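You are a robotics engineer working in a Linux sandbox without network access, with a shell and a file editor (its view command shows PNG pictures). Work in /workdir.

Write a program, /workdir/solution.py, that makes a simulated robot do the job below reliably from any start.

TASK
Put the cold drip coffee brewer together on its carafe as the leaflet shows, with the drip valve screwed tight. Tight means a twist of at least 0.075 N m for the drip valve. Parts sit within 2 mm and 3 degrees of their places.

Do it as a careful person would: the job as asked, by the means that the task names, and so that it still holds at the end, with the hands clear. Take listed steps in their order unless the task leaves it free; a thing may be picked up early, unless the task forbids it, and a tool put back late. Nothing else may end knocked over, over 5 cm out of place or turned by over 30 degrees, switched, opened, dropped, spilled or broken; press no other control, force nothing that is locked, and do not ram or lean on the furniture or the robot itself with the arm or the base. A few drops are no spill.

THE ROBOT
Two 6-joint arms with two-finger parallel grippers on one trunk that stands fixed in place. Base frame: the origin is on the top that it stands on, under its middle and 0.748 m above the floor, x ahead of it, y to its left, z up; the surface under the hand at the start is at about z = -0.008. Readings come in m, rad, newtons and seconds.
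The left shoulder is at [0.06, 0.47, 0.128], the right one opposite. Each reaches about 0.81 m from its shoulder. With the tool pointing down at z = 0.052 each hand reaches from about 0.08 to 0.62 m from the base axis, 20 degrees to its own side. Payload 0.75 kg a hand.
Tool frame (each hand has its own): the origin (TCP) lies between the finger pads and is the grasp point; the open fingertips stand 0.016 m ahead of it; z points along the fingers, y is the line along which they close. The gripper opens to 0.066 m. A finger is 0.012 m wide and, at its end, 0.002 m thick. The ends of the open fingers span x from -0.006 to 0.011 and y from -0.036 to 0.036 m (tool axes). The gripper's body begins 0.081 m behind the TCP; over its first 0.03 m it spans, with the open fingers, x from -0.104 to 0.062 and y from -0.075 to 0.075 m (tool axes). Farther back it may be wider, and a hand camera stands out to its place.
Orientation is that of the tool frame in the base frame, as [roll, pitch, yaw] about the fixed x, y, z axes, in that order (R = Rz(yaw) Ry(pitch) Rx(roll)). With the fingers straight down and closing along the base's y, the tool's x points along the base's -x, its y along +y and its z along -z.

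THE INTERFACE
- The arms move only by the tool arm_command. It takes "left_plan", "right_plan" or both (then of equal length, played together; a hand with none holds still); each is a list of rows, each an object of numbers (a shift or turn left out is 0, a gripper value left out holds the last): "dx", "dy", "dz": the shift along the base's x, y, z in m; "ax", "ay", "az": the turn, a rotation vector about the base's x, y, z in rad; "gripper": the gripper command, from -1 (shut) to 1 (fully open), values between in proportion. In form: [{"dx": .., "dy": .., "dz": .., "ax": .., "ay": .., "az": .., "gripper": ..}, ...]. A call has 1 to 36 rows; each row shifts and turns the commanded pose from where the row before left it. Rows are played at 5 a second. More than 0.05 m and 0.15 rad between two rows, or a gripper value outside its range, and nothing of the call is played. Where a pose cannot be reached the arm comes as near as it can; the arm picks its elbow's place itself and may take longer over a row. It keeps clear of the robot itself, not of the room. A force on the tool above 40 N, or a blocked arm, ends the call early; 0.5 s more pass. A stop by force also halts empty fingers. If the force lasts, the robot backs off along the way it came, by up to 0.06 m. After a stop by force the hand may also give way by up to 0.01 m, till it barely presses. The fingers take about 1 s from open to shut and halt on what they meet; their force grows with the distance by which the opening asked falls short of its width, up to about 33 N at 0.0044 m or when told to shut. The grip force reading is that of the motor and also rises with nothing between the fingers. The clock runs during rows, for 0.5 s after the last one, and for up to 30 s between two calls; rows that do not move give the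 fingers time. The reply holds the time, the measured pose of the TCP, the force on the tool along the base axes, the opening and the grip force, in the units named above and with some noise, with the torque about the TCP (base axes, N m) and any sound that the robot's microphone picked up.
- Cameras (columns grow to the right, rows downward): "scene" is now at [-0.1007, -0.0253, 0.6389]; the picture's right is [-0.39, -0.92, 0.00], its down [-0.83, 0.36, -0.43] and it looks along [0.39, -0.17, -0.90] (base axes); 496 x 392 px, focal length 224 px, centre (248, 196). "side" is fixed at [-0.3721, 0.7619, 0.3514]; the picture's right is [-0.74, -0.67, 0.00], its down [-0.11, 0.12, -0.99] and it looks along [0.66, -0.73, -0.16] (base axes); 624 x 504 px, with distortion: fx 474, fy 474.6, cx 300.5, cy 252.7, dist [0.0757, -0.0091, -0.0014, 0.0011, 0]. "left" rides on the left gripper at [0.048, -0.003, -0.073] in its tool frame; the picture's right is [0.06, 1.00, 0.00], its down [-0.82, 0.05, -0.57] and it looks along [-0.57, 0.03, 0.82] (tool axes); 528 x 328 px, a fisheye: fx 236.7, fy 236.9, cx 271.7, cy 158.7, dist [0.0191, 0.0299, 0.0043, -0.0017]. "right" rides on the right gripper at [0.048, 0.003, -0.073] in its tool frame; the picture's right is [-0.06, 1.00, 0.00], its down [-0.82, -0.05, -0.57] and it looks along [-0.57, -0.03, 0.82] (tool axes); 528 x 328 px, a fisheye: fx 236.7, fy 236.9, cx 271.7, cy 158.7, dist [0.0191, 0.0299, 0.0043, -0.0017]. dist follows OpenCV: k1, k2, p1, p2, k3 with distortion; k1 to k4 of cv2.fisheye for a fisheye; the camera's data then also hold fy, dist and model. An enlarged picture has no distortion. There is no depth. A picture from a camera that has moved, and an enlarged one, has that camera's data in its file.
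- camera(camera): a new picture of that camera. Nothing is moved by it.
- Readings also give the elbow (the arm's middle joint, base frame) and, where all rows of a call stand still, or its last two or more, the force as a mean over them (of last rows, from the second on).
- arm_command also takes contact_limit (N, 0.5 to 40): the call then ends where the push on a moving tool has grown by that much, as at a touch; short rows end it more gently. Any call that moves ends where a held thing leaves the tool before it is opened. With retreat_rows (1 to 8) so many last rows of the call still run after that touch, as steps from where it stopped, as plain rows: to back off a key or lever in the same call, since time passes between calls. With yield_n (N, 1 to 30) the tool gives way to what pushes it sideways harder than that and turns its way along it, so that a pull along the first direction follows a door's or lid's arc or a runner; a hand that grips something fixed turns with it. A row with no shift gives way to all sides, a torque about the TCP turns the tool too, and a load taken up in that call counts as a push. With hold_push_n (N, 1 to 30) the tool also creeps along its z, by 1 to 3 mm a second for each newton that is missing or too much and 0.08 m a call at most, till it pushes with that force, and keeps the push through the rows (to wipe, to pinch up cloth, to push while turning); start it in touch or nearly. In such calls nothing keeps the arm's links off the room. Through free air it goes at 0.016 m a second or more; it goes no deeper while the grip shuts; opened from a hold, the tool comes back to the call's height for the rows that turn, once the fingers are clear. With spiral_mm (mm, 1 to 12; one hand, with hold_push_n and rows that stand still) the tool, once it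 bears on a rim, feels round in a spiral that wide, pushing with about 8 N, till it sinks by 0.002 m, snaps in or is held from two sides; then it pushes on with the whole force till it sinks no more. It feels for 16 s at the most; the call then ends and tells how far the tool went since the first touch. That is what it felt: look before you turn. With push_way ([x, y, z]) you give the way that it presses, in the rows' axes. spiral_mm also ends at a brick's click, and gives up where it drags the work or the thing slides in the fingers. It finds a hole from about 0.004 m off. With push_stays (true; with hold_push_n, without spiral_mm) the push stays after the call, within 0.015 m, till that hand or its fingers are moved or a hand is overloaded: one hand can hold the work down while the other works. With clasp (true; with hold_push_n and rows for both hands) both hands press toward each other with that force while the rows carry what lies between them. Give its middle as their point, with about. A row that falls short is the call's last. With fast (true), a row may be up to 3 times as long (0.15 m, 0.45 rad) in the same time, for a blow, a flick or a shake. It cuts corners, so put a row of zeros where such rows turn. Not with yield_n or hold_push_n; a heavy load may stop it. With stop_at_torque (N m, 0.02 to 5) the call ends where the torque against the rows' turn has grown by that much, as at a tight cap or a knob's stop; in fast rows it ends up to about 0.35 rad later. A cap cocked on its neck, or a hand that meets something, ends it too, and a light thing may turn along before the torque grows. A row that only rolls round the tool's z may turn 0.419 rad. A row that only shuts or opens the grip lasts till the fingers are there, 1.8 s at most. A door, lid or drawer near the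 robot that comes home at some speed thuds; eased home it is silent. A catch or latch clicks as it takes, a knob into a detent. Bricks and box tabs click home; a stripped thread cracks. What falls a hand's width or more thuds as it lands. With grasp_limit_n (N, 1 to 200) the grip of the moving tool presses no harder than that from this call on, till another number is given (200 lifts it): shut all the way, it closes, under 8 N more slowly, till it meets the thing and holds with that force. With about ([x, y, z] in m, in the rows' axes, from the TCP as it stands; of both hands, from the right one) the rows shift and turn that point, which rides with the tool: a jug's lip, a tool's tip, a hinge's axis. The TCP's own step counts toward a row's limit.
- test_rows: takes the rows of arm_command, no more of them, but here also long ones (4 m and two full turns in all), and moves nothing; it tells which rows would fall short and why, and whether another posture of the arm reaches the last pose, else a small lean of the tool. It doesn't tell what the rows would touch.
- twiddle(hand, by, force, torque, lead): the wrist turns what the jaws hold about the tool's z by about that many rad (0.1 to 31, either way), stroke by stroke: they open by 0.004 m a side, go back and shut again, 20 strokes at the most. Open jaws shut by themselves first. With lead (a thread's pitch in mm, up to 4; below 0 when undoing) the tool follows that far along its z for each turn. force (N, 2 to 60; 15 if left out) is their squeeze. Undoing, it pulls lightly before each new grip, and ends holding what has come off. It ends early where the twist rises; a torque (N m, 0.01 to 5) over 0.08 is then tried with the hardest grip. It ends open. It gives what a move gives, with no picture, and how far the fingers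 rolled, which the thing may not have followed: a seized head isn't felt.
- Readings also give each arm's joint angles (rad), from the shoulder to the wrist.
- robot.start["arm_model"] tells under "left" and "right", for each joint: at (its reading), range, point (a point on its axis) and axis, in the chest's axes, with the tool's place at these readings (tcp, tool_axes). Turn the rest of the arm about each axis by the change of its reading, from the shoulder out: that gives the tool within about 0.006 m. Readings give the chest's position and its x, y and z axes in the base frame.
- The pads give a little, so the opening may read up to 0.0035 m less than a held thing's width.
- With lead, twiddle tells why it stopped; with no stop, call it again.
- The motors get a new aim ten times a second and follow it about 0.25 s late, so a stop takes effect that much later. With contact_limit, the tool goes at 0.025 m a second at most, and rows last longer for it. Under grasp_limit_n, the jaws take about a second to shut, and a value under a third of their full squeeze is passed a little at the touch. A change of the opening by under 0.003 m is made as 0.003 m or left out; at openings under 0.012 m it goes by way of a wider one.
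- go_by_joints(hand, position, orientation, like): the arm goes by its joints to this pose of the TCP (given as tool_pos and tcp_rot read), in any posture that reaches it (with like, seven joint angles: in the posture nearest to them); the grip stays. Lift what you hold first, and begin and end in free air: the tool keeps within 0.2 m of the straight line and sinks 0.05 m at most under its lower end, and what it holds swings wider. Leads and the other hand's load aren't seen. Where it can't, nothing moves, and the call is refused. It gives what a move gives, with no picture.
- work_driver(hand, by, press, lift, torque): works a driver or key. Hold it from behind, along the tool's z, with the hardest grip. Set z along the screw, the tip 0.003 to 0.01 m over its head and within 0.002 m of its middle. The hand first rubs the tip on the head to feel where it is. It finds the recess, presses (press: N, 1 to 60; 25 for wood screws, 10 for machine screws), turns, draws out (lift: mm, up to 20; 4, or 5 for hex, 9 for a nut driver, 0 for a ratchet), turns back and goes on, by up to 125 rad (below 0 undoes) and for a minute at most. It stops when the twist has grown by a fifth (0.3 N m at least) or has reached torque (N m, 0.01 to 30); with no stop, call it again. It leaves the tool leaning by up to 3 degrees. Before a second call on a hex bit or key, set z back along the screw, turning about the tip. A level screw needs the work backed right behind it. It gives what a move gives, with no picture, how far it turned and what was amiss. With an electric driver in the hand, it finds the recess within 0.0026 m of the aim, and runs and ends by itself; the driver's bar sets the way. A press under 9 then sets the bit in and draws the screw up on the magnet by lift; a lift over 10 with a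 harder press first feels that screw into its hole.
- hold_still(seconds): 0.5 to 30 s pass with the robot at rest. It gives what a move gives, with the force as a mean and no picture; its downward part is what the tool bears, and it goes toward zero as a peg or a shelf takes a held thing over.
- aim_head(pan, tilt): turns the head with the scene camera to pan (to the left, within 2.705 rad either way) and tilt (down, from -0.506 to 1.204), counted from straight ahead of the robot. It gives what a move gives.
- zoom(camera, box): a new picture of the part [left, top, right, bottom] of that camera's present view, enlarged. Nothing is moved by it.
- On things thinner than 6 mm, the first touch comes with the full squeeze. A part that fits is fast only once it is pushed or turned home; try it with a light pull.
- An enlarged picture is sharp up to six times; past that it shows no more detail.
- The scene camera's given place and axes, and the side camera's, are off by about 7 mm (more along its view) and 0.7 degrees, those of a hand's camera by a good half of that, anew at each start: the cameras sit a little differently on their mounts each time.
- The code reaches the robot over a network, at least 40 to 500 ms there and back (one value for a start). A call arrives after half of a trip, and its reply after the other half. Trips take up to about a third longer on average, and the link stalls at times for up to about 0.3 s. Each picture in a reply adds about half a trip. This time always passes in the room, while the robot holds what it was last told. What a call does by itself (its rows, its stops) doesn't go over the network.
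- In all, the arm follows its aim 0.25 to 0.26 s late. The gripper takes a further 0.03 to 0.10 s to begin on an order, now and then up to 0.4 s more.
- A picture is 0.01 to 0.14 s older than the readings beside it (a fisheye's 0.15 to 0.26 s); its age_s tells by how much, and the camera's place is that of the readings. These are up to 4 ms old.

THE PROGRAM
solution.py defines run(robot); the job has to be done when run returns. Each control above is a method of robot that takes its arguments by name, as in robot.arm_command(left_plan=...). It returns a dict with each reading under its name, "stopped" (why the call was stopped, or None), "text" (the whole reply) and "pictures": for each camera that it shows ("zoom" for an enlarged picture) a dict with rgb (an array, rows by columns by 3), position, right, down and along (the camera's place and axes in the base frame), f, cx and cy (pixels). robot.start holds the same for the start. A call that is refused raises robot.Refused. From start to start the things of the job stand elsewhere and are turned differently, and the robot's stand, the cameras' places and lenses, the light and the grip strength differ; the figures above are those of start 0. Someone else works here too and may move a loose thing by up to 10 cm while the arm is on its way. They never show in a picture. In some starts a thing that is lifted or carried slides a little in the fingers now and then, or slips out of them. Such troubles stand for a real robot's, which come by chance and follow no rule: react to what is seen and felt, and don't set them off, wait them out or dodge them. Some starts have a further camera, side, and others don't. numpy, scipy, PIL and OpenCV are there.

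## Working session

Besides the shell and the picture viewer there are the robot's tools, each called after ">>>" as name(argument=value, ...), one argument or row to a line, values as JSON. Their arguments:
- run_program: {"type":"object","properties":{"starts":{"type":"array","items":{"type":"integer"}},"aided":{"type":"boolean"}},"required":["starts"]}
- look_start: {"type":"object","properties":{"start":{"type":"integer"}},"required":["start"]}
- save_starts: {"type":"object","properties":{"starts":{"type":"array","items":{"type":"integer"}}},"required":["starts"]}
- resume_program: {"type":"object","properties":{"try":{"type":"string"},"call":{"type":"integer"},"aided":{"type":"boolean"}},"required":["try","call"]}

Start 0 reads:
time_s: 0.0
left_tool_pos: [0.3967, 0.4692, 0.292]
left_tcp_rot: [3.14, -0.012, -3.141]
left_wrist_force: [-0.4, 0.0, -0.4]
left_wrist_torque: [0.01, -0.05, 0.0]
left_finger_gap: 0.0659
left_gripper_force: 0.0
left_joint angles: [0.003, -0.047, 0.0, 1.412, -0.002, 1.791, 0.002]
left_elbow: [0.1062, 0.4698, 0.4299]
right_tool_pos: [0.3356, -0.4139, 0.2972]
right_tcp_rot: [-3.139, -0.009, -3.141]
right_wrist_force: [-0.1, 0.0, -0.2]
right_wrist_torque: [0.0, -0.03, 0.0]
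right_finger_gap: 0.0659
right_gripper_force: 0.0
right_joint angles: [0.202, -0.227, 0.0, 1.587, -0.002, 1.792, 0.201]
right_elbow: [0.05, -0.472, 0.434]
chest position: [0.0001, -0.0, 0.1278]
chest axes: [[1.0, -0.0004, 0.0], [0.0004, 1.0, 0.0], [0.0, 0.0, 1.0]]
head pan, tilt: [-0.403, 1.129]
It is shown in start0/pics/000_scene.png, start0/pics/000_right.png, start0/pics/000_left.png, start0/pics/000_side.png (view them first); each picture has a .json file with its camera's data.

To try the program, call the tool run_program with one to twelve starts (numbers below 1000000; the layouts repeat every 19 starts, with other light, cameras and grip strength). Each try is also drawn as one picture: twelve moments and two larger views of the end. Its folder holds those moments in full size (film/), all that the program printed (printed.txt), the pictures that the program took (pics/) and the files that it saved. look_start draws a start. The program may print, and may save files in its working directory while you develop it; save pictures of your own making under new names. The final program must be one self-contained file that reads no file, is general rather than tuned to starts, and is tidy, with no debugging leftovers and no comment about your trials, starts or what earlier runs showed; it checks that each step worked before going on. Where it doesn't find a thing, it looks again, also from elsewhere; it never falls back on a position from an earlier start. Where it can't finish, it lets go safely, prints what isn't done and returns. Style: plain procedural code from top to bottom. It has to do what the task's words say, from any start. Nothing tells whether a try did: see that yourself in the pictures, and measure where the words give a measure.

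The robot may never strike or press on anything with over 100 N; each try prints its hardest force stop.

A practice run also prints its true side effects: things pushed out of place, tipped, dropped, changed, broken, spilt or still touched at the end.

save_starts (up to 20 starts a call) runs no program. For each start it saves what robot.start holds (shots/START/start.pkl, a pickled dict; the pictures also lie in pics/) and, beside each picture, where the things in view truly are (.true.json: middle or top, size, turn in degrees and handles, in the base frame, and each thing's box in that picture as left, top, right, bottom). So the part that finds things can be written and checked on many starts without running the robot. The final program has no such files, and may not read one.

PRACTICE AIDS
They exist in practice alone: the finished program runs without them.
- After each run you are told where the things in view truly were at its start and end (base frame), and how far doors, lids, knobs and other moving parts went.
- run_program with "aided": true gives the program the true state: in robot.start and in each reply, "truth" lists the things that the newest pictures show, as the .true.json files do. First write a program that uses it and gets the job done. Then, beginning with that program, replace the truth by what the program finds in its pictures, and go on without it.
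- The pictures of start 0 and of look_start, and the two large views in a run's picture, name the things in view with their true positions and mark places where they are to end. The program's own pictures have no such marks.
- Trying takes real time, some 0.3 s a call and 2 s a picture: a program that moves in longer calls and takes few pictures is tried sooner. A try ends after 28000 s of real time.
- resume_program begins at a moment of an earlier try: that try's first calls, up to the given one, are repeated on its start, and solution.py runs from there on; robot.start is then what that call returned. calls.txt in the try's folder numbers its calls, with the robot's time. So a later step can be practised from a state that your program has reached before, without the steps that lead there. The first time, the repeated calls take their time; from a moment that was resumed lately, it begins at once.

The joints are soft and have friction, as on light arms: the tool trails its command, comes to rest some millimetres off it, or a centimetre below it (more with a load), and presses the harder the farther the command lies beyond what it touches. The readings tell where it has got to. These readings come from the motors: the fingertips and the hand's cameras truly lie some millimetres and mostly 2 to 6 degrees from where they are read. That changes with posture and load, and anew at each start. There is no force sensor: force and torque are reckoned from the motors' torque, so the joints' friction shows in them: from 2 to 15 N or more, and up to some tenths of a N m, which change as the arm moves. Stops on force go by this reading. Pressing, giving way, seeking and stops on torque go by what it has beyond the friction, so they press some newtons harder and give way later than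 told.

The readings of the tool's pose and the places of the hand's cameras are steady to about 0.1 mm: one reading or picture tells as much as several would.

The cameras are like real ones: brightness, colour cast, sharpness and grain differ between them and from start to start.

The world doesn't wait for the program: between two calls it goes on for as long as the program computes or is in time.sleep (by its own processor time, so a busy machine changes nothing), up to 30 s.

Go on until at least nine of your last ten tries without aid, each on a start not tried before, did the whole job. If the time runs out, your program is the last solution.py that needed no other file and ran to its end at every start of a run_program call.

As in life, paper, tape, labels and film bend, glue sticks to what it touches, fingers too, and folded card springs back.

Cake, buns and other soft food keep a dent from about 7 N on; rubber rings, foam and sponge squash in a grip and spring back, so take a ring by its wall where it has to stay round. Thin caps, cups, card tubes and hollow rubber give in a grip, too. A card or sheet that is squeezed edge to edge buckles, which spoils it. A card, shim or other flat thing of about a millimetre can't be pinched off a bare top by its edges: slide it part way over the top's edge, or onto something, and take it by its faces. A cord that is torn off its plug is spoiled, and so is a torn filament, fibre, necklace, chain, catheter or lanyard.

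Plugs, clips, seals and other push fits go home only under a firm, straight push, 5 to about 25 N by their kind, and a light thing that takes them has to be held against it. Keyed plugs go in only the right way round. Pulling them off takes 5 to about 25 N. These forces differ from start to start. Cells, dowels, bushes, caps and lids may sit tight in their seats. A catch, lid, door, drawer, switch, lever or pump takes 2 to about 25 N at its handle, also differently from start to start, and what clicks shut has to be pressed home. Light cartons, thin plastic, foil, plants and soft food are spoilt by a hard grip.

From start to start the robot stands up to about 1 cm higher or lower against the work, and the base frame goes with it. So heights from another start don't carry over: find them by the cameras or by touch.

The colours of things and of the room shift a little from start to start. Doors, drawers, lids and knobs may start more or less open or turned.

```bash
cd /workdir && ls -laR . | head -50 && cat start0/pics/*.json; nproc; python3 -c "import cv2, scipy, numpy; print(cv2.__version__, scipy.__version__, numpy.__version__)"
```

```text
.:
total 16
drwxr-xr-x  4 agent agent 4096 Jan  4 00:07 .
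drwxr-xr-x 22 root  root  4096 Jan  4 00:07 ..
drwxr-xr-x  2 agent agent 4096 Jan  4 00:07 pics
drwxr-xr-x  3 agent agent 4096 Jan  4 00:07 start0

./pics:
total 8
drwxr-xr-x 2 agent agent 4096 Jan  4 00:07 .
drwxr-xr-x 4 agent agent 4096 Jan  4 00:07 ..

./start0:
total 12
drwxr-xr-x 3 agent agent 4096 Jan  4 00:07 .
drwxr-xr-x 4 agent agent 4096 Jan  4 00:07 ..
drwxr-xr-x 2 agent agent 4096 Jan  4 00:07 pics

./start0/pics:
total 1276
drwxr-xr-x 2 agent agent   4096 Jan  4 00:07 .
drwxr-xr-x 3 agent agent   4096 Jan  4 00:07 ..
-rw-r--r-- 1 agent agent    273 Jan  1  1970 000_left.json
-rw-r--r-- 1 agent agent 232394 Jan  1  1970 000_left.png
-rw-r--r-- 1 agent agent    276 Jan  1  1970 000_right.json
-rw-r--r-- 1 agent agent 256790 Jan  1  1970 000_right.png
-rw-r--r-- 1 agent agent    201 Jan  1  1970 000_scene.json
-rw-r--r-- 1 agent agent 359666 Jan  1  1970 000_scene.png
-rw-r--r-- 1 agent agent    276 Jan  1  1970 000_side.json
-rw-r--r-- 1 agent agent 428879 Jan  1  1970 000_side.png
{"position": [0.3498, 0.4678, 0.3653], "right": [-0.059, 0.9983, 0.0027], "down": [0.8246, 0.0472, 0.5638], "along": [0.5627, 0.0355, -0.8259], "f": 236.7, "cx": 271.7, "cy": 158.7, "fy": 236.9, "dist": [0.0191, 0.0299, 0.0043, -0.0017], "model": "fisheye", "age_s": 0.249}{"position": [0.2878, -0.411, 0.3703], "right": [0.0598, 0.9982, -0.0042], "down": [0.8225, -0.0469, 0.5669], "along": [0.5655, -0.0374, -0.8238], "f": 236.7, "cx": 271.7, "cy": 158.7, "fy": 236.9, "dist": [0.0191, 0.0299, 0.0043, -0.0017], "model": "fisheye", "age_s": 0.181}{"position": [-0.1007, -0.0253, 0.6389], "right": [-0.3926, -0.9197, 0.0], "down": [-0.8318, 0.3551, -0.4267], "along": [0.3924, -0.1675, -0.9044], "f": 224.5, "cx": 248.0, "cy": 196.0, "age_s": 0.043}{"position": [-0.3721, 0.7619, 0.3514], "right":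 [-0.742, -0.6704, 0.0], "down": [-0.1093, 0.121, -0.9866], "along": [0.6614, -0.7321, -0.163], "f": 474.0, "cx": 300.5, "cy": 252.7, "fy": 474.6, "dist": [0.0757, -0.0091, -0.0014, 0.0011, 0], "model": "radial", "age_s": 0.033}2
4.12.0 1.16.1 2.3.5
```

View /workdir/start0/pics/000_scene.png

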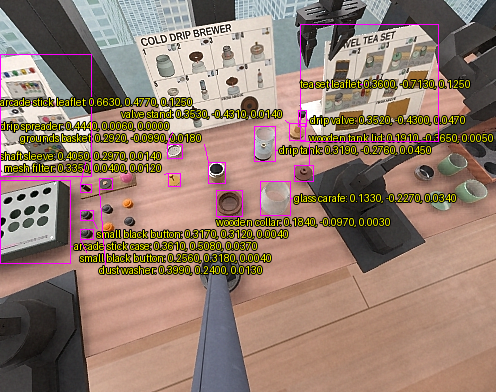

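View /workdir/start0/pics/000_right.png

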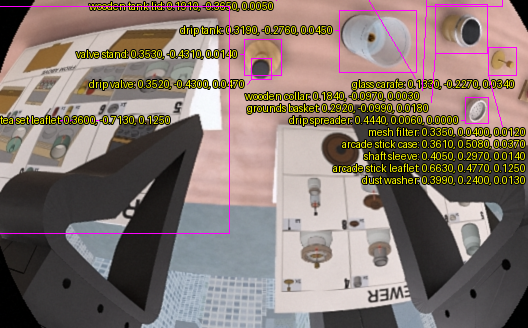

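View /workdir/start0/pics/000_left.png

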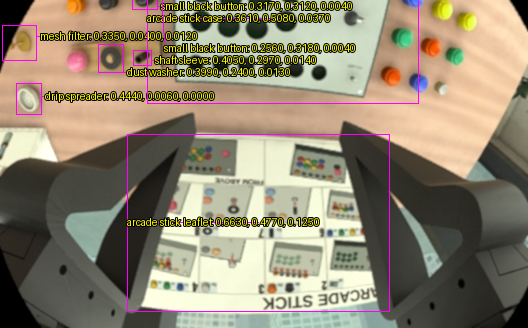

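View /workdir/start0/pics/000_side.png

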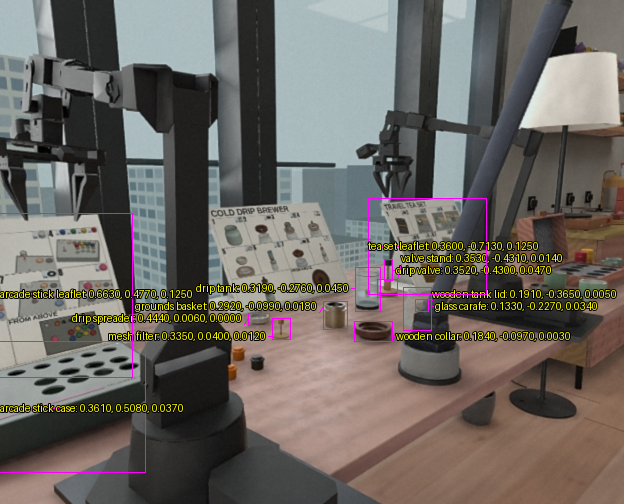

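>>> save_starts(
  starts=[0,1,2,3,4,5,6,7,8,9,10,11,12,13,14,15,16,17,18],
)

```text
shots/0: start.pkl, pics/000_scene.true.json, pics/000_right.true.json, pics/000_left.true.json, pics/000_side.true.json
shots/1: start.pkl, pics/000_scene.true.json, pics/000_right.true.json, pics/000_left.true.json, pics/000_side.true.json
shots/2: start.pkl, pics/000_scene.true.json, pics/000_right.true.json, pics/000_left.true.json, pics/000_side.true.json
shots/3: start.pkl, pics/000_scene.true.json, pics/000_right.true.json, pics/000_left.true.json, pics/000_side.true.json
shots/4: start.pkl, pics/000_scene.true.json, pics/000_right.true.json, pics/000_left.true.json, pics/000_side.true.json
shots/5: start.pkl, pics/000_scene.true.json, pics/000_right.true.json, pics/000_left.true.json, pics/000_side.true.json
shots/6: start.pkl, pics/000_scene.true.json, pics/000_right.true.json, pics/000_left.true.json, pics/000_side.true.json
shots/7: start.pkl, pics/000_scene.true.json, pics/000_right.true.json, pics/000_left.true.json, pics/000_side.true.json
shots/8: start.pkl, pics/000_scene.true.json, pics/000_right.true.json, pics/000_left.true.json, pics/000_side.true.json
shots/9: start.pkl, pics/000_scene.true.json, pics/000_right.true.json, pics/000_left.true.json, pics/000_side.true.json
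shots/10: start.pkl, pics/000_scene.true.json, pics/000_right.true.json, pics/000_left.true.json, pics/000_side.true.json
shots/11: start.pkl, pics/000_scene.true.json, pics/000_right.true.json, pics/000_left.true.json, pics/000_side.true.json
shots/12: start.pkl, pics/000_scene.true.json, pics/000_right.true.json, pics/000_left.true.json, pics/000_side.true.json
shots/13: start.pkl, pics/000_scene.true.json, pics/000_right.true.json, pics/000_left.true.json, pics/000_side.true.json
shots/14: start.pkl, pics/000_scene.true.json, pics/000_right.true.json, pics/000_left.true.json, pics/000_side.true.json
shots/15: start.pkl, pics/000_scene.true.json, pics/000_right.true.json, pics/000_left.true.json, pics/000_side.true.json
shots/16: start.pkl, pics/000_scene.true.json, pics/000_right.true.json, pics/000_left.true.json, pics/000_side.true.json
shots/17: start.pkl, pics/000_scene.true.json, pics/000_right.true.json, pics/000_left.true.json, pics/000_side.true.json
shots/18: start.pkl, pics/000_scene.true.json, pics/000_right.true.json, pics/000_left.true.json, pics/000_side.true.json
```

```bash
cd /workdir && ls -R . | head -60; cat shots/0/pics/*scene.true.json
```

```text
.:
pics
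shots
start0

./pics:

./shots:
0
1
10
11
12
13
14
15
16
17
18
2
3
4
5
6
7
8
9

./shots/0:
pics
start.pkl

./shots/0/pics:
000_left.json
000_left.png
000_left.true.json
000_right.json
000_right.png
000_right.true.json
000_scene.json
000_scene.png
000_scene.true.json
000_side.json
000_side.png
000_side.true.json

./shots/1:
pics
start.pkl

./shots/1/pics:
000_left.json
000_left.png
000_left.true.json
000_right.json
000_right.png
000_right.true.json
000_scene.json
000_scene.png
000_scene.true.json
{"time_s": 0.0, "things": [{"name": "glass carafe", "centre": [0.133, -0.227, 0.034], "size": [0.086, 0.086, 0.085], "yaw": -19.0, "tilt": 0, "foot_top_z": [-0.008, 0.077], "box": [260, 181, 290, 215]}, {"name": "wooden collar", "centre": [0.184, -0.097, 0.003], "size": [0.082, 0.082, 0.023], "yaw": 153.0, "tilt": 0, "foot_top_z": [-0.008, 0.015], "box": [216, 190, 242, 216]}, {"name": "grounds basket", "centre": [0.292, -0.099, 0.018], "size": [0.054, 0.054, 0.052], "yaw": 164.0, "tilt": 0, "foot_top_z": [-0.008, 0.044], "box": [208, 162, 225, 183]}, {"name": "mesh filter", "centre": [0.335, 0.04, 0.012], "size": [0.039, 0.039, 0.04], "yaw": 157.0, "tilt": 0, "foot_top_z": [-0.008, 0.032], "box": [168, 173, 180, 186]}, {"name": "drip spreader", "centre": [0.444, 0.006, 0.0], "size": [0.049, 0.049, 0.017], "yaw": -74.0, "tilt": 0, "foot_top_z": [-0.008, 0.009], "box": [167, 144, 182, 158]}, {"name": "drip tank", "centre": [0.319, -0.276, 0.045], "size": [0.062, 0.062, 0.106], "yaw": -141.0, "tilt": 0, "foot_top_z": [-0.008, 0.098], "box": [254, 126, 275, 161]}, {"name": "wooden tank lid", "centre": [0.191, -0.365, 0.005], "size": [0.062, 0.062, 0.026], "yaw": 86.0, "tilt": 0, "foot_top_z": [-0.008, 0.018], "box": [294, 165, 313, 181]}, {"name": "drip valve", "centre": [0.352, -0.43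, 0.047], "size": [0.022, 0.022, 0.103], "yaw": 57.0, "tilt": 1, "foot_top_z": [-0.004, 0.099], "box": [298, 110, 306, 126]}, {"name": "arcade stick case", "centre": [0.361, 0.508, 0.037], "size": [0.29, 0.196, 0.091], "yaw": -96.0, "tilt": 0, "foot_top_z": [-0.008, 0.083], "box": [0, 180, 70, 263]}, {"name": "valve stand", "centre": [0.353, -0.431, 0.014], "size": [0.056, 0.056, 0.045], "yaw": -123.0, "tilt": 0, "foot_top_z": [-0.008, 0.037], "box": [289, 123, 305, 140]}, {"name": "shaft sleeve", "centre": [0.405, 0.297, 0.014], "size": [0.014, 0.014, 0.029], "yaw": 84.0, "tilt": 0, "foot_top_z": [0.0, 0.029], "box": [80, 184, 91, 192]}, {"name": "arcade stick leaflet", "centre": [0.663, 0.477, 0.125], "size": [0.42, 0.193, 0.265], "yaw": -96.0, "tilt": 0, "foot_top_z": [-0.008, 0.257], "box": [0, 54, 91, 176]}, {"name": "small black button", "centre": [0.317, 0.312, 0.004], "size": [0.027, 0.027, 0.025], "yaw": 84.0, "tilt": 0, "foot_top_z": [-0.008, 0.017], "box": [80, 210, 93, 220]}, {"name": "small black button", "centre": [0.256, 0.318, 0.004], "size": [0.027, 0.027, 0.025], "yaw": 84.0, "tilt": 0, "foot_top_z": [-0.008, 0.017], "box": [80, 229, 93, 239]}, {"name": "dust washer", "centre": [0.399, 0.24, 0.013], "size": [0.038, 0.038, 0.002], "yaw": 84.0, "tilt": 0, "foot_top_z": [0.012, 0.014], "box": [99, 178, 112, 189]}, {"name": "tea set leaflet", "centre": [0.36, -0.713, 0.125], "size": [0.42, 0.193, 0.265], "yaw": -96.0, "tilt": 0, "foot_top_z": [-0.008, 0.257], "box": [300, 24, 438, 141]}]}
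```

```bash
cd /workdir && cat > show.py <<'E'
import json,pickle,glob,numpy as np
for s in range(19):
    T={}
    for f in glob.glob(f'shots/{s}/pics/*.true.json'):
        for t in json.load(open(f))['things']:
            T[t['name']]=t
    d=pickle.load(open(f'shots/{s}/start.pkl','rb'))
    print('==',s,d['left_tool_pos'],d['right_tool_pos'],d.get('head pan, tilt'),list(d['pictures']))
    for n,t in T.items():
        print('   ',n,t['centre'],t['size'],t['yaw'],t['tilt'],t['foot_top_z'],{k:v for k,v in t.items() if k not in ('name','centre','size','yaw','tilt','foot_top_z','box')})
E
python3 show.py | head -230; python3 -c "
import pickle
d=pickle.load(open('shots/0/start.pkl','rb'))
for k,v in d.items():
    if k!='pictures': print(k,v)
print({k:v for k,v in d['pictures']['left'].items() if k!='rgb'})
"
```

```text
== 0 [0.3967, 0.4692, 0.292] [0.3356, -0.4139, 0.2972] [-0.403, 1.129] ['scene', 'right', 'left', 'side']
    glass carafe [0.133, -0.227, 0.034] [0.086, 0.086, 0.085] -19.0 0 [-0.008, 0.077] {}
    wooden collar [0.184, -0.097, 0.003] [0.082, 0.082, 0.023] 153.0 0 [-0.008, 0.015] {}
    grounds basket [0.292, -0.099, 0.018] [0.054, 0.054, 0.052] 164.0 0 [-0.008, 0.044] {}
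    mesh filter [0.335, 0.04, 0.012] [0.039, 0.039, 0.04] 157.0 0 [-0.008, 0.032] {}
    drip spreader [0.444, 0.006, 0.0] [0.049, 0.049, 0.017] -74.0 0 [-0.008, 0.009] {}
    drip tank [0.319, -0.276, 0.045] [0.062, 0.062, 0.106] -141.0 0 [-0.008, 0.098] {}
    wooden tank lid [0.191, -0.365, 0.005] [0.062, 0.062, 0.026] 86.0 0 [-0.008, 0.018] {}
    drip valve [0.352, -0.43, 0.047] [0.022, 0.022, 0.103] 57.0 1 [-0.004, 0.099] {}
    arcade stick case [0.361, 0.508, 0.037] [0.29, 0.196, 0.091] -96.0 0 [-0.008, 0.083] {}
    valve stand [0.353, -0.431, 0.014] [0.056, 0.056, 0.045] -123.0 0 [-0.008, 0.037] {}
    shaft sleeve [0.405, 0.297, 0.014] [0.014, 0.014, 0.029] 84.0 0 [0.0, 0.029] {}
    arcade stick leaflet [0.663, 0.477, 0.125] [0.42, 0.193, 0.265] -96.0 0 [-0.008, 0.257] {}
    small black button [0.256, 0.318, 0.004] [0.027, 0.027, 0.025] 84.0 0 [-0.008, 0.017] {}
    dust washer [0.399, 0.24, 0.013] [0.038, 0.038, 0.002] 84.0 0 [0.012, 0.014] {}
    tea set leaflet [0.36, -0.713, 0.125] [0.42, 0.193, 0.265] -96.0 0 [-0.008, 0.257] {}
== 1 [0.395, 0.4696, 0.2045] [0.3277, -0.4273, 0.3216] [-0.342, 1.023] ['scene', 'right', 'left', 'side']
    glass carafe [0.302, -0.255, 0.041] [0.086, 0.086, 0.085] 84.0 0 [-0.001, 0.084] {}
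    wooden collar [0.238, -0.096, 0.01] [0.082, 0.082, 0.023] -61.0 0 [-0.001, 0.022] {}
    grounds basket [0.362, -0.151, 0.025] [0.054, 0.054, 0.052] 119.0 0 [-0.001, 0.051] {}
    mesh filter [0.373, 0.045, 0.019] [0.039, 0.039, 0.04] -122.0 0 [-0.001, 0.039] {}
    drip spreader [0.388, -0.063, 0.007] [0.049, 0.049, 0.017] 115.0 0 [-0.001, 0.016] {}
    drip tank [0.188, -0.223, 0.052] [0.062, 0.062, 0.106] -110.0 0 [-0.001, 0.105] {}
    wooden tank lid [0.027, -0.163, 0.012] [0.062, 0.062, 0.026] -34.0 0 [-0.001, 0.025] {}
    drip valve [0.271, -0.466, 0.054] [0.022, 0.022, 0.103] 93.0 1 [0.003, 0.106] {}
    arcade stick case [0.411, 0.461, 0.044] [0.29, 0.196, 0.091] -104.0 0 [-0.001, 0.09] {}
    small black button [0.324, 0.213, 0.011] [0.027, 0.027, 0.025] 76.0 0 [-0.001, 0.024] {}
    shaft sleeve [0.424, 0.246, 0.021] [0.014, 0.014, 0.029] 76.0 0 [0.007, 0.036] {}
    valve stand [0.272, -0.466, 0.021] [0.056, 0.056, 0.045] -87.0 0 [-0.001, 0.044] {}
    arcade stick leaflet [0.705, 0.388, 0.131] [0.42, 0.193, 0.265] -104.0 0 [-0.001, 0.264] {}
    dust washer [0.41, 0.19, 0.02] [0.038, 0.038, 0.002] 76.0 0 [0.019, 0.021] {}
== 2 [0.3249, 0.1418, 0.2306] [0.3287, -0.1335, 0.2306] [0.106, 0.97] ['scene', 'right', 'left', 'side']
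    glass carafe [0.377, -0.047, 0.04] [0.086, 0.086, 0.085] 129.0 0 [-0.002, 0.083] {}
    wooden collar [0.257, 0.088, 0.009] [0.082, 0.082, 0.023] -109.0 0 [-0.002, 0.021] {}
    grounds basket [0.445, 0.076, 0.024] [0.054, 0.054, 0.052] 142.0 0 [-0.002, 0.05] {}
    mesh filter [0.148, 0.23, 0.018] [0.039, 0.039, 0.04] 52.0 0 [-0.002, 0.038] {}
    drip spreader [0.352, 0.193, 0.006] [0.049, 0.049, 0.017] 22.0 0 [-0.002, 0.015] {}
    drip tank [0.424, -0.203, 0.051] [0.062, 0.062, 0.106] -100.0 0 [-0.002, 0.104] {}
    wooden tank lid [0.144, -0.088, 0.011] [0.062, 0.062, 0.026] -71.0 0 [-0.002, 0.024] {}
    drip valve [0.254, -0.232, 0.053] [0.022, 0.022, 0.103] 81.0 1 [0.002, 0.105] {}
    valve stand [0.255, -0.232, 0.02] [0.056, 0.056, 0.045] -99.0 0 [-0.002, 0.043] {}
    small orange button [0.287, 0.382, 0.01] [0.027, 0.027, 0.025] 86.0 0 [-0.002, 0.023] {}
    ball top [0.431, 0.303, 0.022] [0.035, 0.035, 0.033] 86.0 0 [0.006, 0.039] {}
    small black button [0.347, 0.377, 0.01] [0.027, 0.027, 0.025] 86.0 0 [-0.002, 0.023] {}
    dust washer [0.436, 0.369, 0.019] [0.038, 0.038, 0.002] 86.0 0 [0.018, 0.02] {}
    peg board [0.436, 0.367, 0.01] [0.17, 0.048, 0.025] -94.0 0 [-0.002, 0.023] {}
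== 3 [0.3354, 0.1151, 0.2308] [0.3956, -0.4703, 0.2267] [-0.234, 1.15] ['scene', 'right', 'left', 'side']
    glass carafe [0.343, 0.034, 0.041] [0.086, 0.086, 0.085] -132.0 0 [-0.001, 0.084] {}
    wooden collar [0.107, 0.099, 0.01] [0.082, 0.082, 0.023] -92.0 0 [-0.001, 0.022] {}
    grounds basket [0.25, -0.087, 0.025] [0.054, 0.054, 0.052] 64.0 0 [-0.001, 0.051] {}
    mesh filter [0.205, 0.195, 0.019] [0.039, 0.039, 0.04] 172.0 0 [-0.001, 0.039] {}
    drip spreader [0.133, -0.013, 0.007] [0.049, 0.049, 0.017] 99.0 0 [-0.001, 0.016] {}
    drip tank [0.407, -0.326, 0.052] [0.062, 0.062, 0.106] 76.0 0 [-0.001, 0.105] {}
    wooden tank lid [0.314, -0.173, 0.012] [0.062, 0.062, 0.026] -8.0 0 [-0.001, 0.025] {}
    drip valve [0.268, -0.31, 0.054] [0.022, 0.022, 0.103] 116.0 1 [0.003, 0.106] {}
    tea set leaflet [0.434, -0.636, 0.131] [0.42, 0.193, 0.265] -88.0 0 [-0.001, 0.264] {}
    ball top [0.345, 0.248, 0.023] [0.035, 0.035, 0.033] 92.0 0 [0.007, 0.04] {}
    small orange button [0.256, 0.252, 0.011] [0.027, 0.027, 0.025] 92.0 0 [-0.001, 0.024] {}
    dust washer [0.343, 0.314, 0.02] [0.038, 0.038, 0.002] 92.0 0 [0.019, 0.021] {}
    small black button [0.254, 0.313, 0.011] [0.027, 0.027, 0.025] 92.0 0 [-0.001, 0.024] {}
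    valve stand [0.269, -0.31, 0.021] [0.056, 0.056, 0.045] -64.0 0 [-0.001, 0.044] {}
    peg board [0.343, 0.312, 0.011] [0.17, 0.048, 0.025] -88.0 0 [-0.001, 0.024] {}
== 4 [0.2895, 0.0303, 0.2628] [0.3153, -0.2754, 0.3156] [-0.272, 0.969] ['scene', 'right', 'left', 'side']
    glass carafe [0.221, -0.065, 0.04] [0.086, 0.086, 0.085] 18.0 0 [-0.002, 0.083] {}
    wooden collar [0.174, -0.255, 0.009] [0.082, 0.082, 0.023] -137.0 0 [-0.002, 0.021] {}
    grounds basket [0.143, 0.062, 0.024] [0.054, 0.054, 0.052] 151.0 0 [-0.002, 0.05] {}
    mesh filter [0.406, 0.012, 0.018] [0.039, 0.039, 0.04] -133.0 0 [-0.002, 0.038] {}
    drip spreader [0.255, 0.05, 0.006] [0.049, 0.049, 0.017] 111.0 0 [-0.002, 0.015] {}
    drip tank [0.351, -0.084, 0.051] [0.062, 0.062, 0.106] -13.0 0 [-0.002, 0.104] {}
    wooden tank lid [0.409, -0.288, 0.011] [0.062, 0.062, 0.026] 93.0 0 [-0.002, 0.024] {}
    drip valve [0.284, -0.271, 0.053] [0.022, 0.022, 0.103] 92.0 1 [0.001, 0.105] {}
    valve stand [0.285, -0.271, 0.02] [0.056, 0.056, 0.045] -88.0 0 [-0.002, 0.043] {}
    brewer leaflet [0.561, 0.014, 0.13] [0.42, 0.193, 0.265] -97.0 0 [-0.002, 0.263] {}
    ball top [0.392, 0.287, 0.022] [0.035, 0.035, 0.033] 87.0 0 [0.006, 0.039] {}
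    small orange button [0.304, 0.299, 0.01] [0.027, 0.027, 0.025] 87.0 0 [-0.002, 0.023] {}
    small black button [0.307, 0.36, 0.01] [0.027, 0.027, 0.025] 87.0 0 [-0.002, 0.023] {}
    tea set leaflet [0.4, -0.601, 0.13] [0.42, 0.193, 0.265] -93.0 0 [-0.002, 0.263] {}
    dust washer [0.396, 0.353, 0.019] [0.038, 0.038, 0.002] 87.0 0 [0.018, 0.02] {}
== 5 [0.3958, 0.4705, 0.255] [0.404, -0.4268, 0.2592] [-0.148, 0.897] ['scene', 'right', 'left', 'side']
    glass carafe [0.334, -0.292, 0.034] [0.086, 0.086, 0.085] -135.0 0 [-0.008, 0.077] {}
    wooden collar [0.225, 0.129, 0.003] [0.082, 0.082, 0.023] -24.0 0 [-0.008, 0.015] {}
    grounds basket [0.225, 0.016, 0.018] [0.054, 0.054, 0.052] 48.0 0 [-0.008, 0.044] {}
    mesh filter [0.201, 0.238, 0.012] [0.039, 0.039, 0.04] 116.0 0 [-0.008, 0.032] {}
    drip spreader [0.305, -0.063, 0.0] [0.049, 0.049, 0.017] 66.0 0 [-0.008, 0.009] {}
    drip tank [0.437, 0.041, 0.045] [0.062, 0.062, 0.106] -5.0 0 [-0.008, 0.098] {}
    wooden tank lid [0.151, -0.152, 0.005] [0.062, 0.062, 0.026] -57.0 0 [-0.008, 0.018] {}
    drip valve [0.193, -0.268, 0.047] [0.022, 0.022, 0.103] 56.0 1 [-0.004, 0.099] {}
    shaft sleeve [0.441, 0.37, 0.014] [0.014, 0.014, 0.029] 77.0 0 [0.0, 0.029] {}
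    small black button [0.342, 0.335, 0.004] [0.027, 0.027, 0.025] 77.0 0 [-0.008, 0.017] {}
    arcade stick case [0.423, 0.584, 0.037] [0.29, 0.196, 0.091] -103.0 0 [-0.008, 0.083] {}
    dust washer [0.428, 0.314, 0.013] [0.038, 0.038, 0.002] 77.0 0 [0.012, 0.014] {}
    small orange button [0.283, 0.349, 0.004] [0.027, 0.027, 0.025] 77.0 0 [-0.008, 0.017] {}
    peg board [0.428, 0.312, 0.004] [0.17, 0.048, 0.025] -103.0 0 [-0.008, 0.017] {}
== 6 [0.3229, 0.1476, 0.2272] [0.3273, -0.1361, 0.2267] [0.065, 0.935] ['scene', 'right', 'left', 'side']
    glass carafe [0.28, -0.02, 0.037] [0.086, 0.086, 0.085] 92.0 0 [-0.006, 0.079] {}
    wooden collar [0.41, 0.118, 0.006] [0.082, 0.082, 0.023] 136.0 0 [-0.006, 0.017] {}
    grounds basket [0.376, -0.04, 0.02] [0.054, 0.054, 0.052] -84.0 0 [-0.006, 0.047] {}
    mesh filter [0.192, 0.047, 0.014] [0.039, 0.039, 0.04] 167.0 0 [-0.006, 0.034] {}
    drip spreader [0.218, 0.155, 0.003] [0.049, 0.049, 0.017] -177.0 0 [-0.006, 0.011] {}
    drip tank [0.324, -0.161, 0.047] [0.062, 0.062, 0.106] -169.0 0 [-0.006, 0.1] {}
    wooden tank lid [0.203, -0.156, 0.007] [0.062, 0.062, 0.026] -2.0 0 [-0.006, 0.02] {}
    drip valve [0.412, -0.267, 0.05] [0.022, 0.022, 0.103] 84.0 1 [-0.002, 0.101] {}
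    ball top [0.386, 0.299, 0.019] [0.035, 0.035, 0.033] 90.0 0 [0.002, 0.035] {}
    valve stand [0.413, -0.267, 0.017] [0.056, 0.056, 0.045] -96.0 0 [-0.006, 0.039] {}
    small orange button [0.297, 0.306, 0.007] [0.027, 0.027, 0.025] 90.0 0 [-0.006, 0.019] {}
    small black button [0.297, 0.367, 0.007] [0.027, 0.027, 0.025] 90.0 0 [-0.006, 0.019] {}
    brewer leaflet [0.591, -0.058, 0.127] [0.42, 0.193, 0.265] -91.0 0 [-0.006, 0.26] {}
    dust washer [0.386, 0.365, 0.015] [0.038, 0.038, 0.002] 90.0 0 [0.014, 0.016] {}
    peg board [0.386, 0.363, 0.007] [0.17, 0.048, 0.025] -90.0 0 [-0.006, 0.019] {}
== 7 [0.2646, 0.1201, 0.2888] [0.358, -0.2178, 0.232] [-0.316, 1.0] ['scene', 'right', 'left', 'side']
    glass carafe [0.329, 0.099, 0.042] [0.086, 0.086, 0.085] 127.0 0 [0.0, 0.085] {}
    wooden collar [0.288, -0.154, 0.011] [0.082, 0.082, 0.023] 127.0 0 [0.0, 0.023] {}
    grounds basket [0.429, -0.164, 0.026] [0.054, 0.054, 0.052] 61.0 0 [0.0, 0.052] {}
    mesh filter [0.269, -0.03, 0.02] [0.039, 0.039, 0.04] 115.0 0 [0.0, 0.04] {}
    drip spreader [0.392, -0.04, 0.008] [0.049, 0.049, 0.017] 121.0 0 [0.0, 0.017] {}
    drip tank [0.412, -0.257, 0.053] [0.062, 0.062, 0.106] 89.0 0 [0.0, 0.106] {}
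    wooden tank lid [0.146, -0.078, 0.013] [0.062, 0.062, 0.026] -162.0 0 [0.0, 0.026] {}
    drip valve [0.323, -0.265, 0.055] [0.022, 0.022, 0.103] 116.0 1 [0.003, 0.107] {}
    valve stand [0.324, -0.265, 0.022] [0.056, 0.056, 0.045] -64.0 0 [0.0, 0.045] {}
    small orange button [0.227, 0.368, 0.012] [0.027, 0.027, 0.025] 91.0 0 [0.0, 0.025] {}
    small black button [0.288, 0.368, 0.012] [0.027, 0.027, 0.025] 91.0 0 [0.0, 0.025] {}
    brewer leaflet [0.599, -0.04, 0.132] [0.42, 0.193, 0.265] -90.0 0 [0.0, 0.265] {}
    ball top [0.378, 0.302, 0.024] [0.035, 0.035, 0.033] 91.0 0 [0.008, 0.041] {}
    dust washer [0.377, 0.368, 0.021] [0.038, 0.038, 0.002] 91.0 0 [0.02, 0.022] {}
== 8 [0.29, 0.0127, 0.2228] [0.3213, -0.2679, 0.2253] [-0.072, 1.175] ['scene', 'right', 'left', 'side']
    glass carafe [0.071, -0.156, 0.034] [0.086, 0.086, 0.085] -63.0 0 [-0.008, 0.077] {}
    wooden collar [0.129, 0.014, 0.003] [0.082, 0.082, 0.023] -146.0 0 [-0.008, 0.015] {}
    grounds basket [0.261, -0.035, 0.018] [0.054, 0.054, 0.052] 30.0 0 [-0.008, 0.044] {}
    mesh filter [0.31, 0.045, 0.012] [0.039, 0.039, 0.04] -96.0 0 [-0.008, 0.032] {}
    drip spreader [0.317, 0.114, 0.0] [0.049, 0.049, 0.017] -95.0 0 [-0.008, 0.009] {}
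    drip tank [0.28, -0.171, 0.045] [0.062, 0.062, 0.106] 37.0 0 [-0.008, 0.098] {}
    wooden tank lid [0.406, -0.177, 0.005] [0.062, 0.062, 0.026] 117.0 0 [-0.008, 0.018] {}
    drip valve [0.319, -0.335, 0.047] [0.022, 0.022, 0.103] 78.0 1 [-0.005, 0.099] {}
    valve stand [0.32, -0.335, 0.014] [0.056, 0.056, 0.045] -102.0 0 [-0.008, 0.037] {}
    brewer leaflet [0.579, -0.143, 0.124] [0.42, 0.193, 0.265] -99.0 0 [-0.008, 0.257] {}
    ball top [0.403, 0.258, 0.016] [0.035, 0.035, 0.033] 82.0 0 [0.0, 0.033] {}
    small orange button [0.316, 0.278, 0.004] [0.027, 0.027, 0.025] 82.0 0 [-0.008, 0.017] {}
    small black button [0.325, 0.338, 0.004] [0.027, 0.027, 0.025] 82.0 0 [-0.008, 0.017] {}
    tea set leaflet [0.331, -0.627, 0.124] [0.42, 0.193, 0.265] -98.0 0 [-0.008, 0.257] {}
    dust washer [0.413, 0.323, 0.013] [0.038, 0.038, 0.002] 82.0 0 [0.012, 0.014] {}
== 9 [0.34, 0.1007, 0.2298] [0.2655, -0.117, 0.2845] [-0.318, 0.998] ['scene', 'right', 'left', 'side']
    glass carafe [0.196, -0.105, 0.04] [0.086, 0.086, 0.085] 137.0 0 [-0.002, 0.083] {}
    wooden collar [0.163, -0.249, 0.009] [0.082, 0.082, 0.023] -172.0 0 [-0.002, 0.021] {}
    grounds basket [0.308, 0.028, 0.024] [0.054, 0.054, 0.052] -136.0 0 [-0.002, 0.05] {}
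    mesh filter [0.388, -0.101, 0.018] [0.039, 0.039, 0.04] 97.0 0 [-0.002, 0.038] {}
    drip spreader [0.434, 0.131, 0.006] [0.049, 0.049, 0.017] 39.0 0 [-0.002, 0.015] {}
    drip tank [0.359, -0.23, 0.051] [0.062, 0.062, 0.106] 54.0 0 [-0.002, 0.104] {}
    wooden tank lid [0.397, -0.019, 0.011] [0.062, 0.062, 0.026] -171.0 0 [-0.002, 0.024] {}
    drip valve [0.378, -0.357, 0.053] [0.022, 0.022, 0.103] 54.0 1 [0.002, 0.105] {}
    ball top [0.401, 0.226, 0.022] [0.035, 0.035, 0.033] 91.0 0 [0.006, 0.039] {}
    small orange button [0.25, 0.292, 0.01] [0.027, 0.027, 0.025] 91.0 0 [-0.002, 0.023] {}
    small black button [0.311, 0.293, 0.01] [0.027, 0.027, 0.025] 91.0 0 [-0.002, 0.023] {}
    dust washer [0.4, 0.292, 0.019] [0.038, 0.038, 0.002] 91.0 0 [0.018, 0.02] {}
    peg board [0.4, 0.29, 0.01] [0.17, 0.048, 0.025] -89.0 0 [-0.002, 0.023] {}
    shaft sleeve [0.399, 0.35, 0.02] [0.014, 0.014, 0.029] 91.0 0 [0.006, 0.035] {}
== 10 [0.3397, 0.101, 0.23] [0.3534, -0.2241, 0.2315] [-0.192, 1.049] ['scene', 'right', 'left', 'side']
    glass carafe [0.409, -0.018, 0.041] [0.086, 0.086, 0.085] -176.0 0 [-0.002, 0.083] {}
    wooden collar [0.31, 0.168, 0.01] [0.082, 0.082, 0.023] 73.0 0 [-0.002, 0.021] {}
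    grounds basket [0.259, -0.094, 0.024] [0.054, 0.054, 0.052] 59.0 0 [-0.002, 0.051] {}
    mesh filter [0.424, 0.104, 0.018] [0.039, 0.039, 0.04] 135.0 0 [-0.002, 0.038] {}
    drip spreader [0.265, 0.028, 0.007] [0.049, 0.049, 0.017] -163.0 0 [-0.002, 0.015] {}
    drip tank [0.357, -0.122, 0.051] [0.062, 0.062, 0.106] 68.0 0 [-0.002, 0.104] {}
    wooden tank lid [0.151, -0.146, 0.011] [0.062, 0.062, 0.026] -28.0 0 [-0.002, 0.024] {}
    drip valve [0.188, -0.293, 0.054] [0.022, 0.022, 0.103] 88.0 1 [0.002, 0.105] {}
    ball top [0.389, 0.282, 0.023] [0.035, 0.035, 0.033] 88.0 0 [0.006, 0.039] {}
    valve stand [0.189, -0.293, 0.021] [0.056, 0.056, 0.045] -92.0 0 [-0.002, 0.043] {}
    small orange button [0.3, 0.292, 0.011] [0.027, 0.027, 0.025] 88.0 0 [-0.002, 0.023] {}
    small black button [0.302, 0.353, 0.011] [0.027, 0.027, 0.025] 88.0 0 [-0.002, 0.023] {}
    brewer leaflet [0.609, -0.075, 0.131] [0.42, 0.193, 0.265] -92.0 0 [-0.002, 0.263] {}
    dust washer [0.391, 0.348, 0.019] [0.038, 0.038, 0.002] 88.0 0 [0.018, 0.02] {}
    peg board [0.391, 0.346, 0.011] [0.17, 0.048, 0.025] -92.0 0 [-0.002, 0.023] {}
== 11 [0.3705, 0.2447, 0.2241] [0.346, -0.0737, 0.2217] [-0.117, 1.082] ['scene', 'right', 'left', 'side']
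    glass carafe [0.159, 0.059, 0.033] [0.086, 0.086, 0.085] 164.0 0 [-0.01, 0.075] {}
    wooden collar [0.362, -0.086, 0.002] [0.082, 0.082, 0.023] -71.0 0 [-0.01, 0.013] {}
    grounds basket [0.352, 0.022, 0.016] [0.054, 0.054, 0.052] -19.0 0 [-0.01, 0.043] {}
    mesh filter [0.373, 0.156, 0.01] [0.039, 0.039, 0.04] -66.0 0 [-0.01, 0.03] {}
    drip spreader [0.161, 0.182, -0.001] [0.049, 0.049, 0.017] -46.0 0 [-0.01, 0.007] {}
    drip tank [0.209, -0.068, 0.043] [0.062, 0.062, 0.106] 90.0 0 [-0.01, 0.096] {}
    wooden tank lid [0.334, -0.204, 0.003] [0.062, 0.062, 0.026] 169.0 0 [-0.01, 0.016] {}
    drip valve [0.203, -0.306, 0.046] [0.022, 0.022, 0.103] 114.0 1 [-0.006, 0.097] {}
    ball top [0.413, 0.27, 0.015] [0.035, 0.035, 0.033] 82.0 0 [-0.002, 0.031] {}
    small orange button [0.274, 0.357, 0.003] [0.027, 0.027, 0.025] 82.0 0 [-0.01, 0.015] {}
    dust washer [0.422, 0.335, 0.011] [0.038, 0.038, 0.002] 82.0 0 [0.01, 0.012] {}
    small black button [0.265, 0.296, 0.003] [0.027, 0.027, 0.025] 82.0 0 [-0.01, 0.015] {}
    peg board [0.422, 0.333, 0.003] [0.17, 0.048, 0.025] -98.0 0 [-0.01, 0.015] {}
    shaft sleeve [0.43, 0.392, 0.013] [0.014, 0.014, 0.029] 82.0 0 [-0.002, 0.027] {}
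== 12 [0.395, 0.4705, 0.2034] [0.3371, -0.4708, 0.347] [-0.234, 0.946] ['scene', 'right', 'left', 'side']
    glass carafe [0.112, -0.25, 0.035] [0.086, 0.086, 0.085] -156.0 0 [-0.007, 0.078] {}
    wooden collar [0.208, -0.007, 0.004] [0.082, 0.082, 0.023] 90.0 0 [-0.007, 0.016] {}
    grounds basket [0.39, -0.032, 0.019] [0.054, 0.054, 0.052] 41.0 0 [-0.007, 0.045] {}
    mesh filter [0.195, 0.102, 0.013] [0.039, 0.039, 0.04] 31.0 0 [-0.007, 0.033] {}
    drip spreader [0.428, -0.126, 0.001] [0.049, 0.049, 0.017] -93.0 0 [-0.007, 0.01] {}
    drip tank [0.333, -0.251, 0.046] [0.062, 0.062, 0.106] -20.0 0 [-0.007, 0.099] {}
    wooden tank lid [0.29, -0.139, 0.006] [0.062, 0.062, 0.026] 83.0 0 [-0.007, 0.019] {}
    drip valve [0.267, -0.375, 0.048] [0.022, 0.022, 0.103] 74.0 1 [-0.003, 0.1] {}
    arcade stick case [0.419, 0.561, 0.038] [0.29, 0.196, 0.091] -101.0 0 [-0.007, 0.084] {}
    small black button [0.347, 0.309, 0.005] [0.027, 0.027, 0.025] 79.0 0 [-0.007, 0.018] {}
    shaft sleeve [0.445, 0.348, 0.015] [0.014, 0.014, 0.029] 79.0 0 [0.001, 0.03] {}
    dust washer [0.435, 0.291, 0.014] [0.038, 0.038, 0.002] 79.0 0 [0.013, 0.015] {}
    small orange button [0.288, 0.32, 0.005] [0.027, 0.027, 0.025] 79.0 0 [-0.007, 0.018] {}
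    peg board [0.434, 0.289, 0.005] [0.17, 0.048, 0.025] -101.0 0 [-0.007, 0.018] {}
== 13 [0.3473, 0.0712, 0.2259] [0.3235, -0.2657, 0.2721] [-0.321, 1.051] ['scene', 'right', 'left', 'side']
    glass carafe [0.383, -0.109, 0.036] [0.086, 0.086, 0.085] -50.0 0 [-0.007, 0.078] {}
    wooden collar [0.24, -0.166, 0.005] [0.082, 0.082, 0.023] 8.0 0 [-0.007, 0.016] {}
    grounds basket [0.283, -0.012, 0.019] [0.054, 0.054, 0.052] -91.0 0 [-0.007, 0.046] {}
    mesh filter [0.238, 0.074, 0.013] [0.039, 0.039, 0.04] 80.0 0 [-0.007, 0.033] {}
    drip spreader [0.187, -0.013, 0.002] [0.049, 0.049, 0.017] 78.0 0 [-0.007, 0.01] {}
    drip tank [0.372, -0.334, 0.046] [0.062, 0.062, 0.106] 138.0 0 [-0.007, 0.099] {}
    wooden tank lid [0.121, -0.109, 0.006] [0.062, 0.062, 0.026] 2.0 0 [-0.007, 0.019] {}
    drip valve [0.158, -0.309, 0.049] [0.022, 0.022, 0.103] 62.0 1 [-0.003, 0.1] {}
    ball top [0.415, 0.258, 0.018] [0.035, 0.035, 0.033] 81.0 0 [0.001, 0.034] {}
    small orange button [0.328, 0.278, 0.006] [0.027, 0.027, 0.025] 81.0 0 [-0.007, 0.018] {}
    brewer leaflet [0.579, -0.079, 0.126] [0.42, 0.193, 0.265] -97.0 0 [-0.007, 0.259] {}
    valve stand [0.159, -0.309, 0.016] [0.056, 0.056, 0.045] -118.0 0 [-0.007, 0.038] {}
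    small black button [0.338, 0.339, 0.006] [0.027, 0.027, 0.025] 81.0 0 [-0.007, 0.018] {}
    dust washer [0.425, 0.323, 0.014] [0.038, 0.038, 0.002] 81.0 0 [0.013, 0.015] {}
    peg board [0.425, 0.321, 0.006] [0.17, 0.048, 0.025] -99.0 0 [-0.007, 0.018] {}
== 14 [0.3956, 0.4702, 0.2045] [0.2782, -0.4064, 0.3193] [-0.3, 1.026] ['scene', 'right', 'left', 'side']
    glass carafe [0.279, -0.215, 0.036] [0.086, 0.086, 0.085] 155.0 0 [-0.006, 0.079] {}
    wooden collar [0.176, 0.147, 0.005] [0.082, 0.082, 0.023] 109.0 0 [-0.006, 0.017] {}
    grounds basket [0.303, -0.07, 0.02] [0.054, 0.054, 0.052] -171.0 0 [-0.006, 0.046] {}
    mesh filter [0.447, 0.041, 0.014] [0.039, 0.039, 0.04] -83.0 0 [-0.006, 0.034] {}
    drip spreader [0.171, -0.116, 0.002] [0.049, 0.049, 0.017] 152.0 0 [-0.006, 0.011] {}
    drip tank [0.193, 0.006, 0.047] [0.062, 0.062, 0.106] 65.0 0 [-0.006, 0.1] {}
    wooden tank lid [0.396, -0.222, 0.007] [0.062, 0.062, 0.026] -124.0 0 [-0.006, 0.02] {}
    drip valve [0.168, -0.382, 0.049] [0.022, 0.022, 0.103] 81.0 1 [-0.003, 0.101] {}
    arcade stick case [0.388, 0.538, 0.039] [0.29, 0.196, 0.091] -100.0 0 [-0.006, 0.085] {}
    shaft sleeve [0.418, 0.325, 0.016] [0.014, 0.014, 0.029] 80.0 0 [0.002, 0.031] {}
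    small black button [0.321, 0.285, 0.006] [0.027, 0.027, 0.025] 80.0 0 [-0.006, 0.019] {}
    dust washer [0.409, 0.268, 0.015] [0.038, 0.038, 0.002] 80.0 0 [0.014, 0.016] {}
stopped None
text time_s: 0.0
left_tool_pos: [0.3967, 0.4692, 0.292]
left_tcp_rot: [3.14, -0.012, -3.141]
left_wrist_force: [-0.4, 0.0, -0.4]
left_wrist_torque: [0.01, -0.05, 0.0]
left_finger_gap: 0.0659
left_gripper_force: 0.0
left_joint angles: [0.003, -0.047, 0.0, 1.412, -0.002, 1.791, 0.002]
left_elbow: [0.1062, 0.4698, 0.4299]
right_tool_pos: [0.3356, -0.4139, 0.2972]
right_tcp_rot: [-3.139, -0.009, -3.141]
right_wrist_force: [-0.1, 0.0, -0.2]
right_wrist_torque: [0.0, -0.03, 0.0]
right_finger_gap: 0.0659
right_gripper_force: 0.0
right_joint angles: [0.202, -0.227, 0.0, 1.587, -0.002, 1.792, 0.201]
right_elbow: [0.05, -0.472, 0.434]
chest position: [0.0001, -0.0, 0.1278]
chest axes: [[1.0, -0.0004, 0.0], [0.0004, 1.0, 0.0], [0.0, 0.0, 1.0]]
head pan, tilt: [-0.403, 1.129]
time_s 0.0
left_tool_pos [0.3967, 0.4692, 0.292]
left_tcp_rot [3.14, -0.012, -3.141]
left_wrist_force [-0.4, 0.0, -0.4]
left_wrist_torque [0.01, -0.05, 0.0]
left_finger_gap 0.0659
left_gripper_force 0.0
left_joint angles [0.003, -0.047, 0.0, 1.412, -0.002, 1.791, 0.002]
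left_elbow [0.1062, 0.4698, 0.4299]
right_tool_pos [0.3356, -0.4139, 0.2972]
right_tcp_rot [-3.139, -0.009, -3.141]
right_wrist_force [-0.1, 0.0, -0.2]
right_wrist_torque [0.0, -0.03, 0.0]
right_finger_gap 0.0659
right_gripper_force 0.0
right_joint angles [0.202, -0.227, 0.0, 1.587, -0.002, 1.792, 0.201]
right_elbow [0.05, -0.472, 0.434]
chest position [0.0001, -0.0, 0.1278]
chest axes [[1.0, -0.0004, 0.0], [0.0004, 1.0, 0.0], [0.0, 0.0, 1.0]]
head pan, tilt [-0.403, 1.129]
arm_model {'left': {'at': [0.00297, -0.04677, 0.0, 1.41197, -0.0014, 1.79018, 0.00244], 'range': [[-3.05433, 3.05433], [-1.81514, 1.22173], [0.0, 0.0], [0.03491, 3.10669], [-3.05433, 3.05433], [-1.8326, 2.19911], [-3.05433, 3.05433]], 'point': [[0.06, 0.47, -0.048], [0.06, 0.47, 0.0], [0.06, 0.47, 0.0], [0.1055, 0.4699, 0.3025], [0.3012, 0.4693, 0.3433], [0.3991, 0.469, 0.3637], [0.3977, 0.4691, 0.259]], 'axis': [[0.0, 0.0, -1.0], [0.003, 1.0, 0.0], [0.0, 0.0, 0.0], [0.003, 1.0, 0.0], [-0.9789, 0.003, -0.2041], [0.0027, 1.0, 0.0013], [0.0138, -0.0014, 0.9999]], 'slides': [False, False, False, False, False, False, False], 'tcp': [0.3965, 0.4693, 0.164], 'tool_axes': [[-0.9999, -0.0006, 0.013], [-0.0006, 1.0, 0.0014], [-0.013, 0.0014, -0.9999]]}, 'right': {'at': [0.20281, -0.22759, 0.0, 1.58668, -0.00192, 1.79333, 0.20054], 'range': [[-3.05433, 3.05433], [-1.81514, 1.22173], [0.0, 0.0], [0.03491, 3.10669], [-3.05433, 3.05433], [-1.8326, 2.19911], [-3.05433, 3.05433]], 'point': [[0.06, -0.47, -0.048], [0.06, -0.47, 0.0], [0.06, -0.47, 0.0], [0.0505, -0.4719, 0.3057], [0.2421, -0.4325, 0.3478], [0.3378, -0.4128, 0.3688], [0.3368, -0.4133, 0.264]], 'axis': [[0.0, 0.0, 1.0], [-0.2015, 0.9795, 0.0], [0.0, 0.0, 0.0], [-0.2015, 0.9795, 0.0], [0.9576, 0.197, 0.2101], [-0.2011, 0.9796, -0.0018], [-0.0102, -0.004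, -0.9999]], 'slides': [False, False, False, False, False, False, False], 'tcp': [0.3359, -0.4136, 0.169], 'tool_axes': [[-1.0, -0.0011, 0.0094], [-0.0011, 1.0, -0.0039], [-0.0094, -0.004, -0.9999]]}}
{'position': array([0.3498, 0.4678, 0.3653]), 'right': array([-0.059 ,  0.9983,  0.0027]), 'down': array([0.8246, 0.0472, 0.5638]), 'along': array([ 0.5627,  0.0355, -0.8259]), 'f': 236.7, 'cx': 271.7, 'cy': 158.7, 'fy': 236.9, 'dist': array([ 0.0191,  0.0299,  0.0043, -0.0017]), 'model': 'fisheye', 'age_s': 0.249}Exception ignored on flushing sys.stdout:
BrokenPipeError: [Errno 32] Broken pipe
```

```bash
cd /workdir && python3 -c "
import cv2,numpy as np
ims=[cv2.imread(f'shots/{s}/pics/000_scene.png') for s in range(19)]
ims.append(ims[0]*0)
cv2.imwrite('m0.png',np.vstack([np.hstack(ims[i*3:i*3+3]) for i in range(3)]))
cv2.imwrite('m1.png',np.vstack([np.hstack(ims[9+i*3:9+i*3+3]) for i in range(3)]))
"
```

```text
(no output)
```

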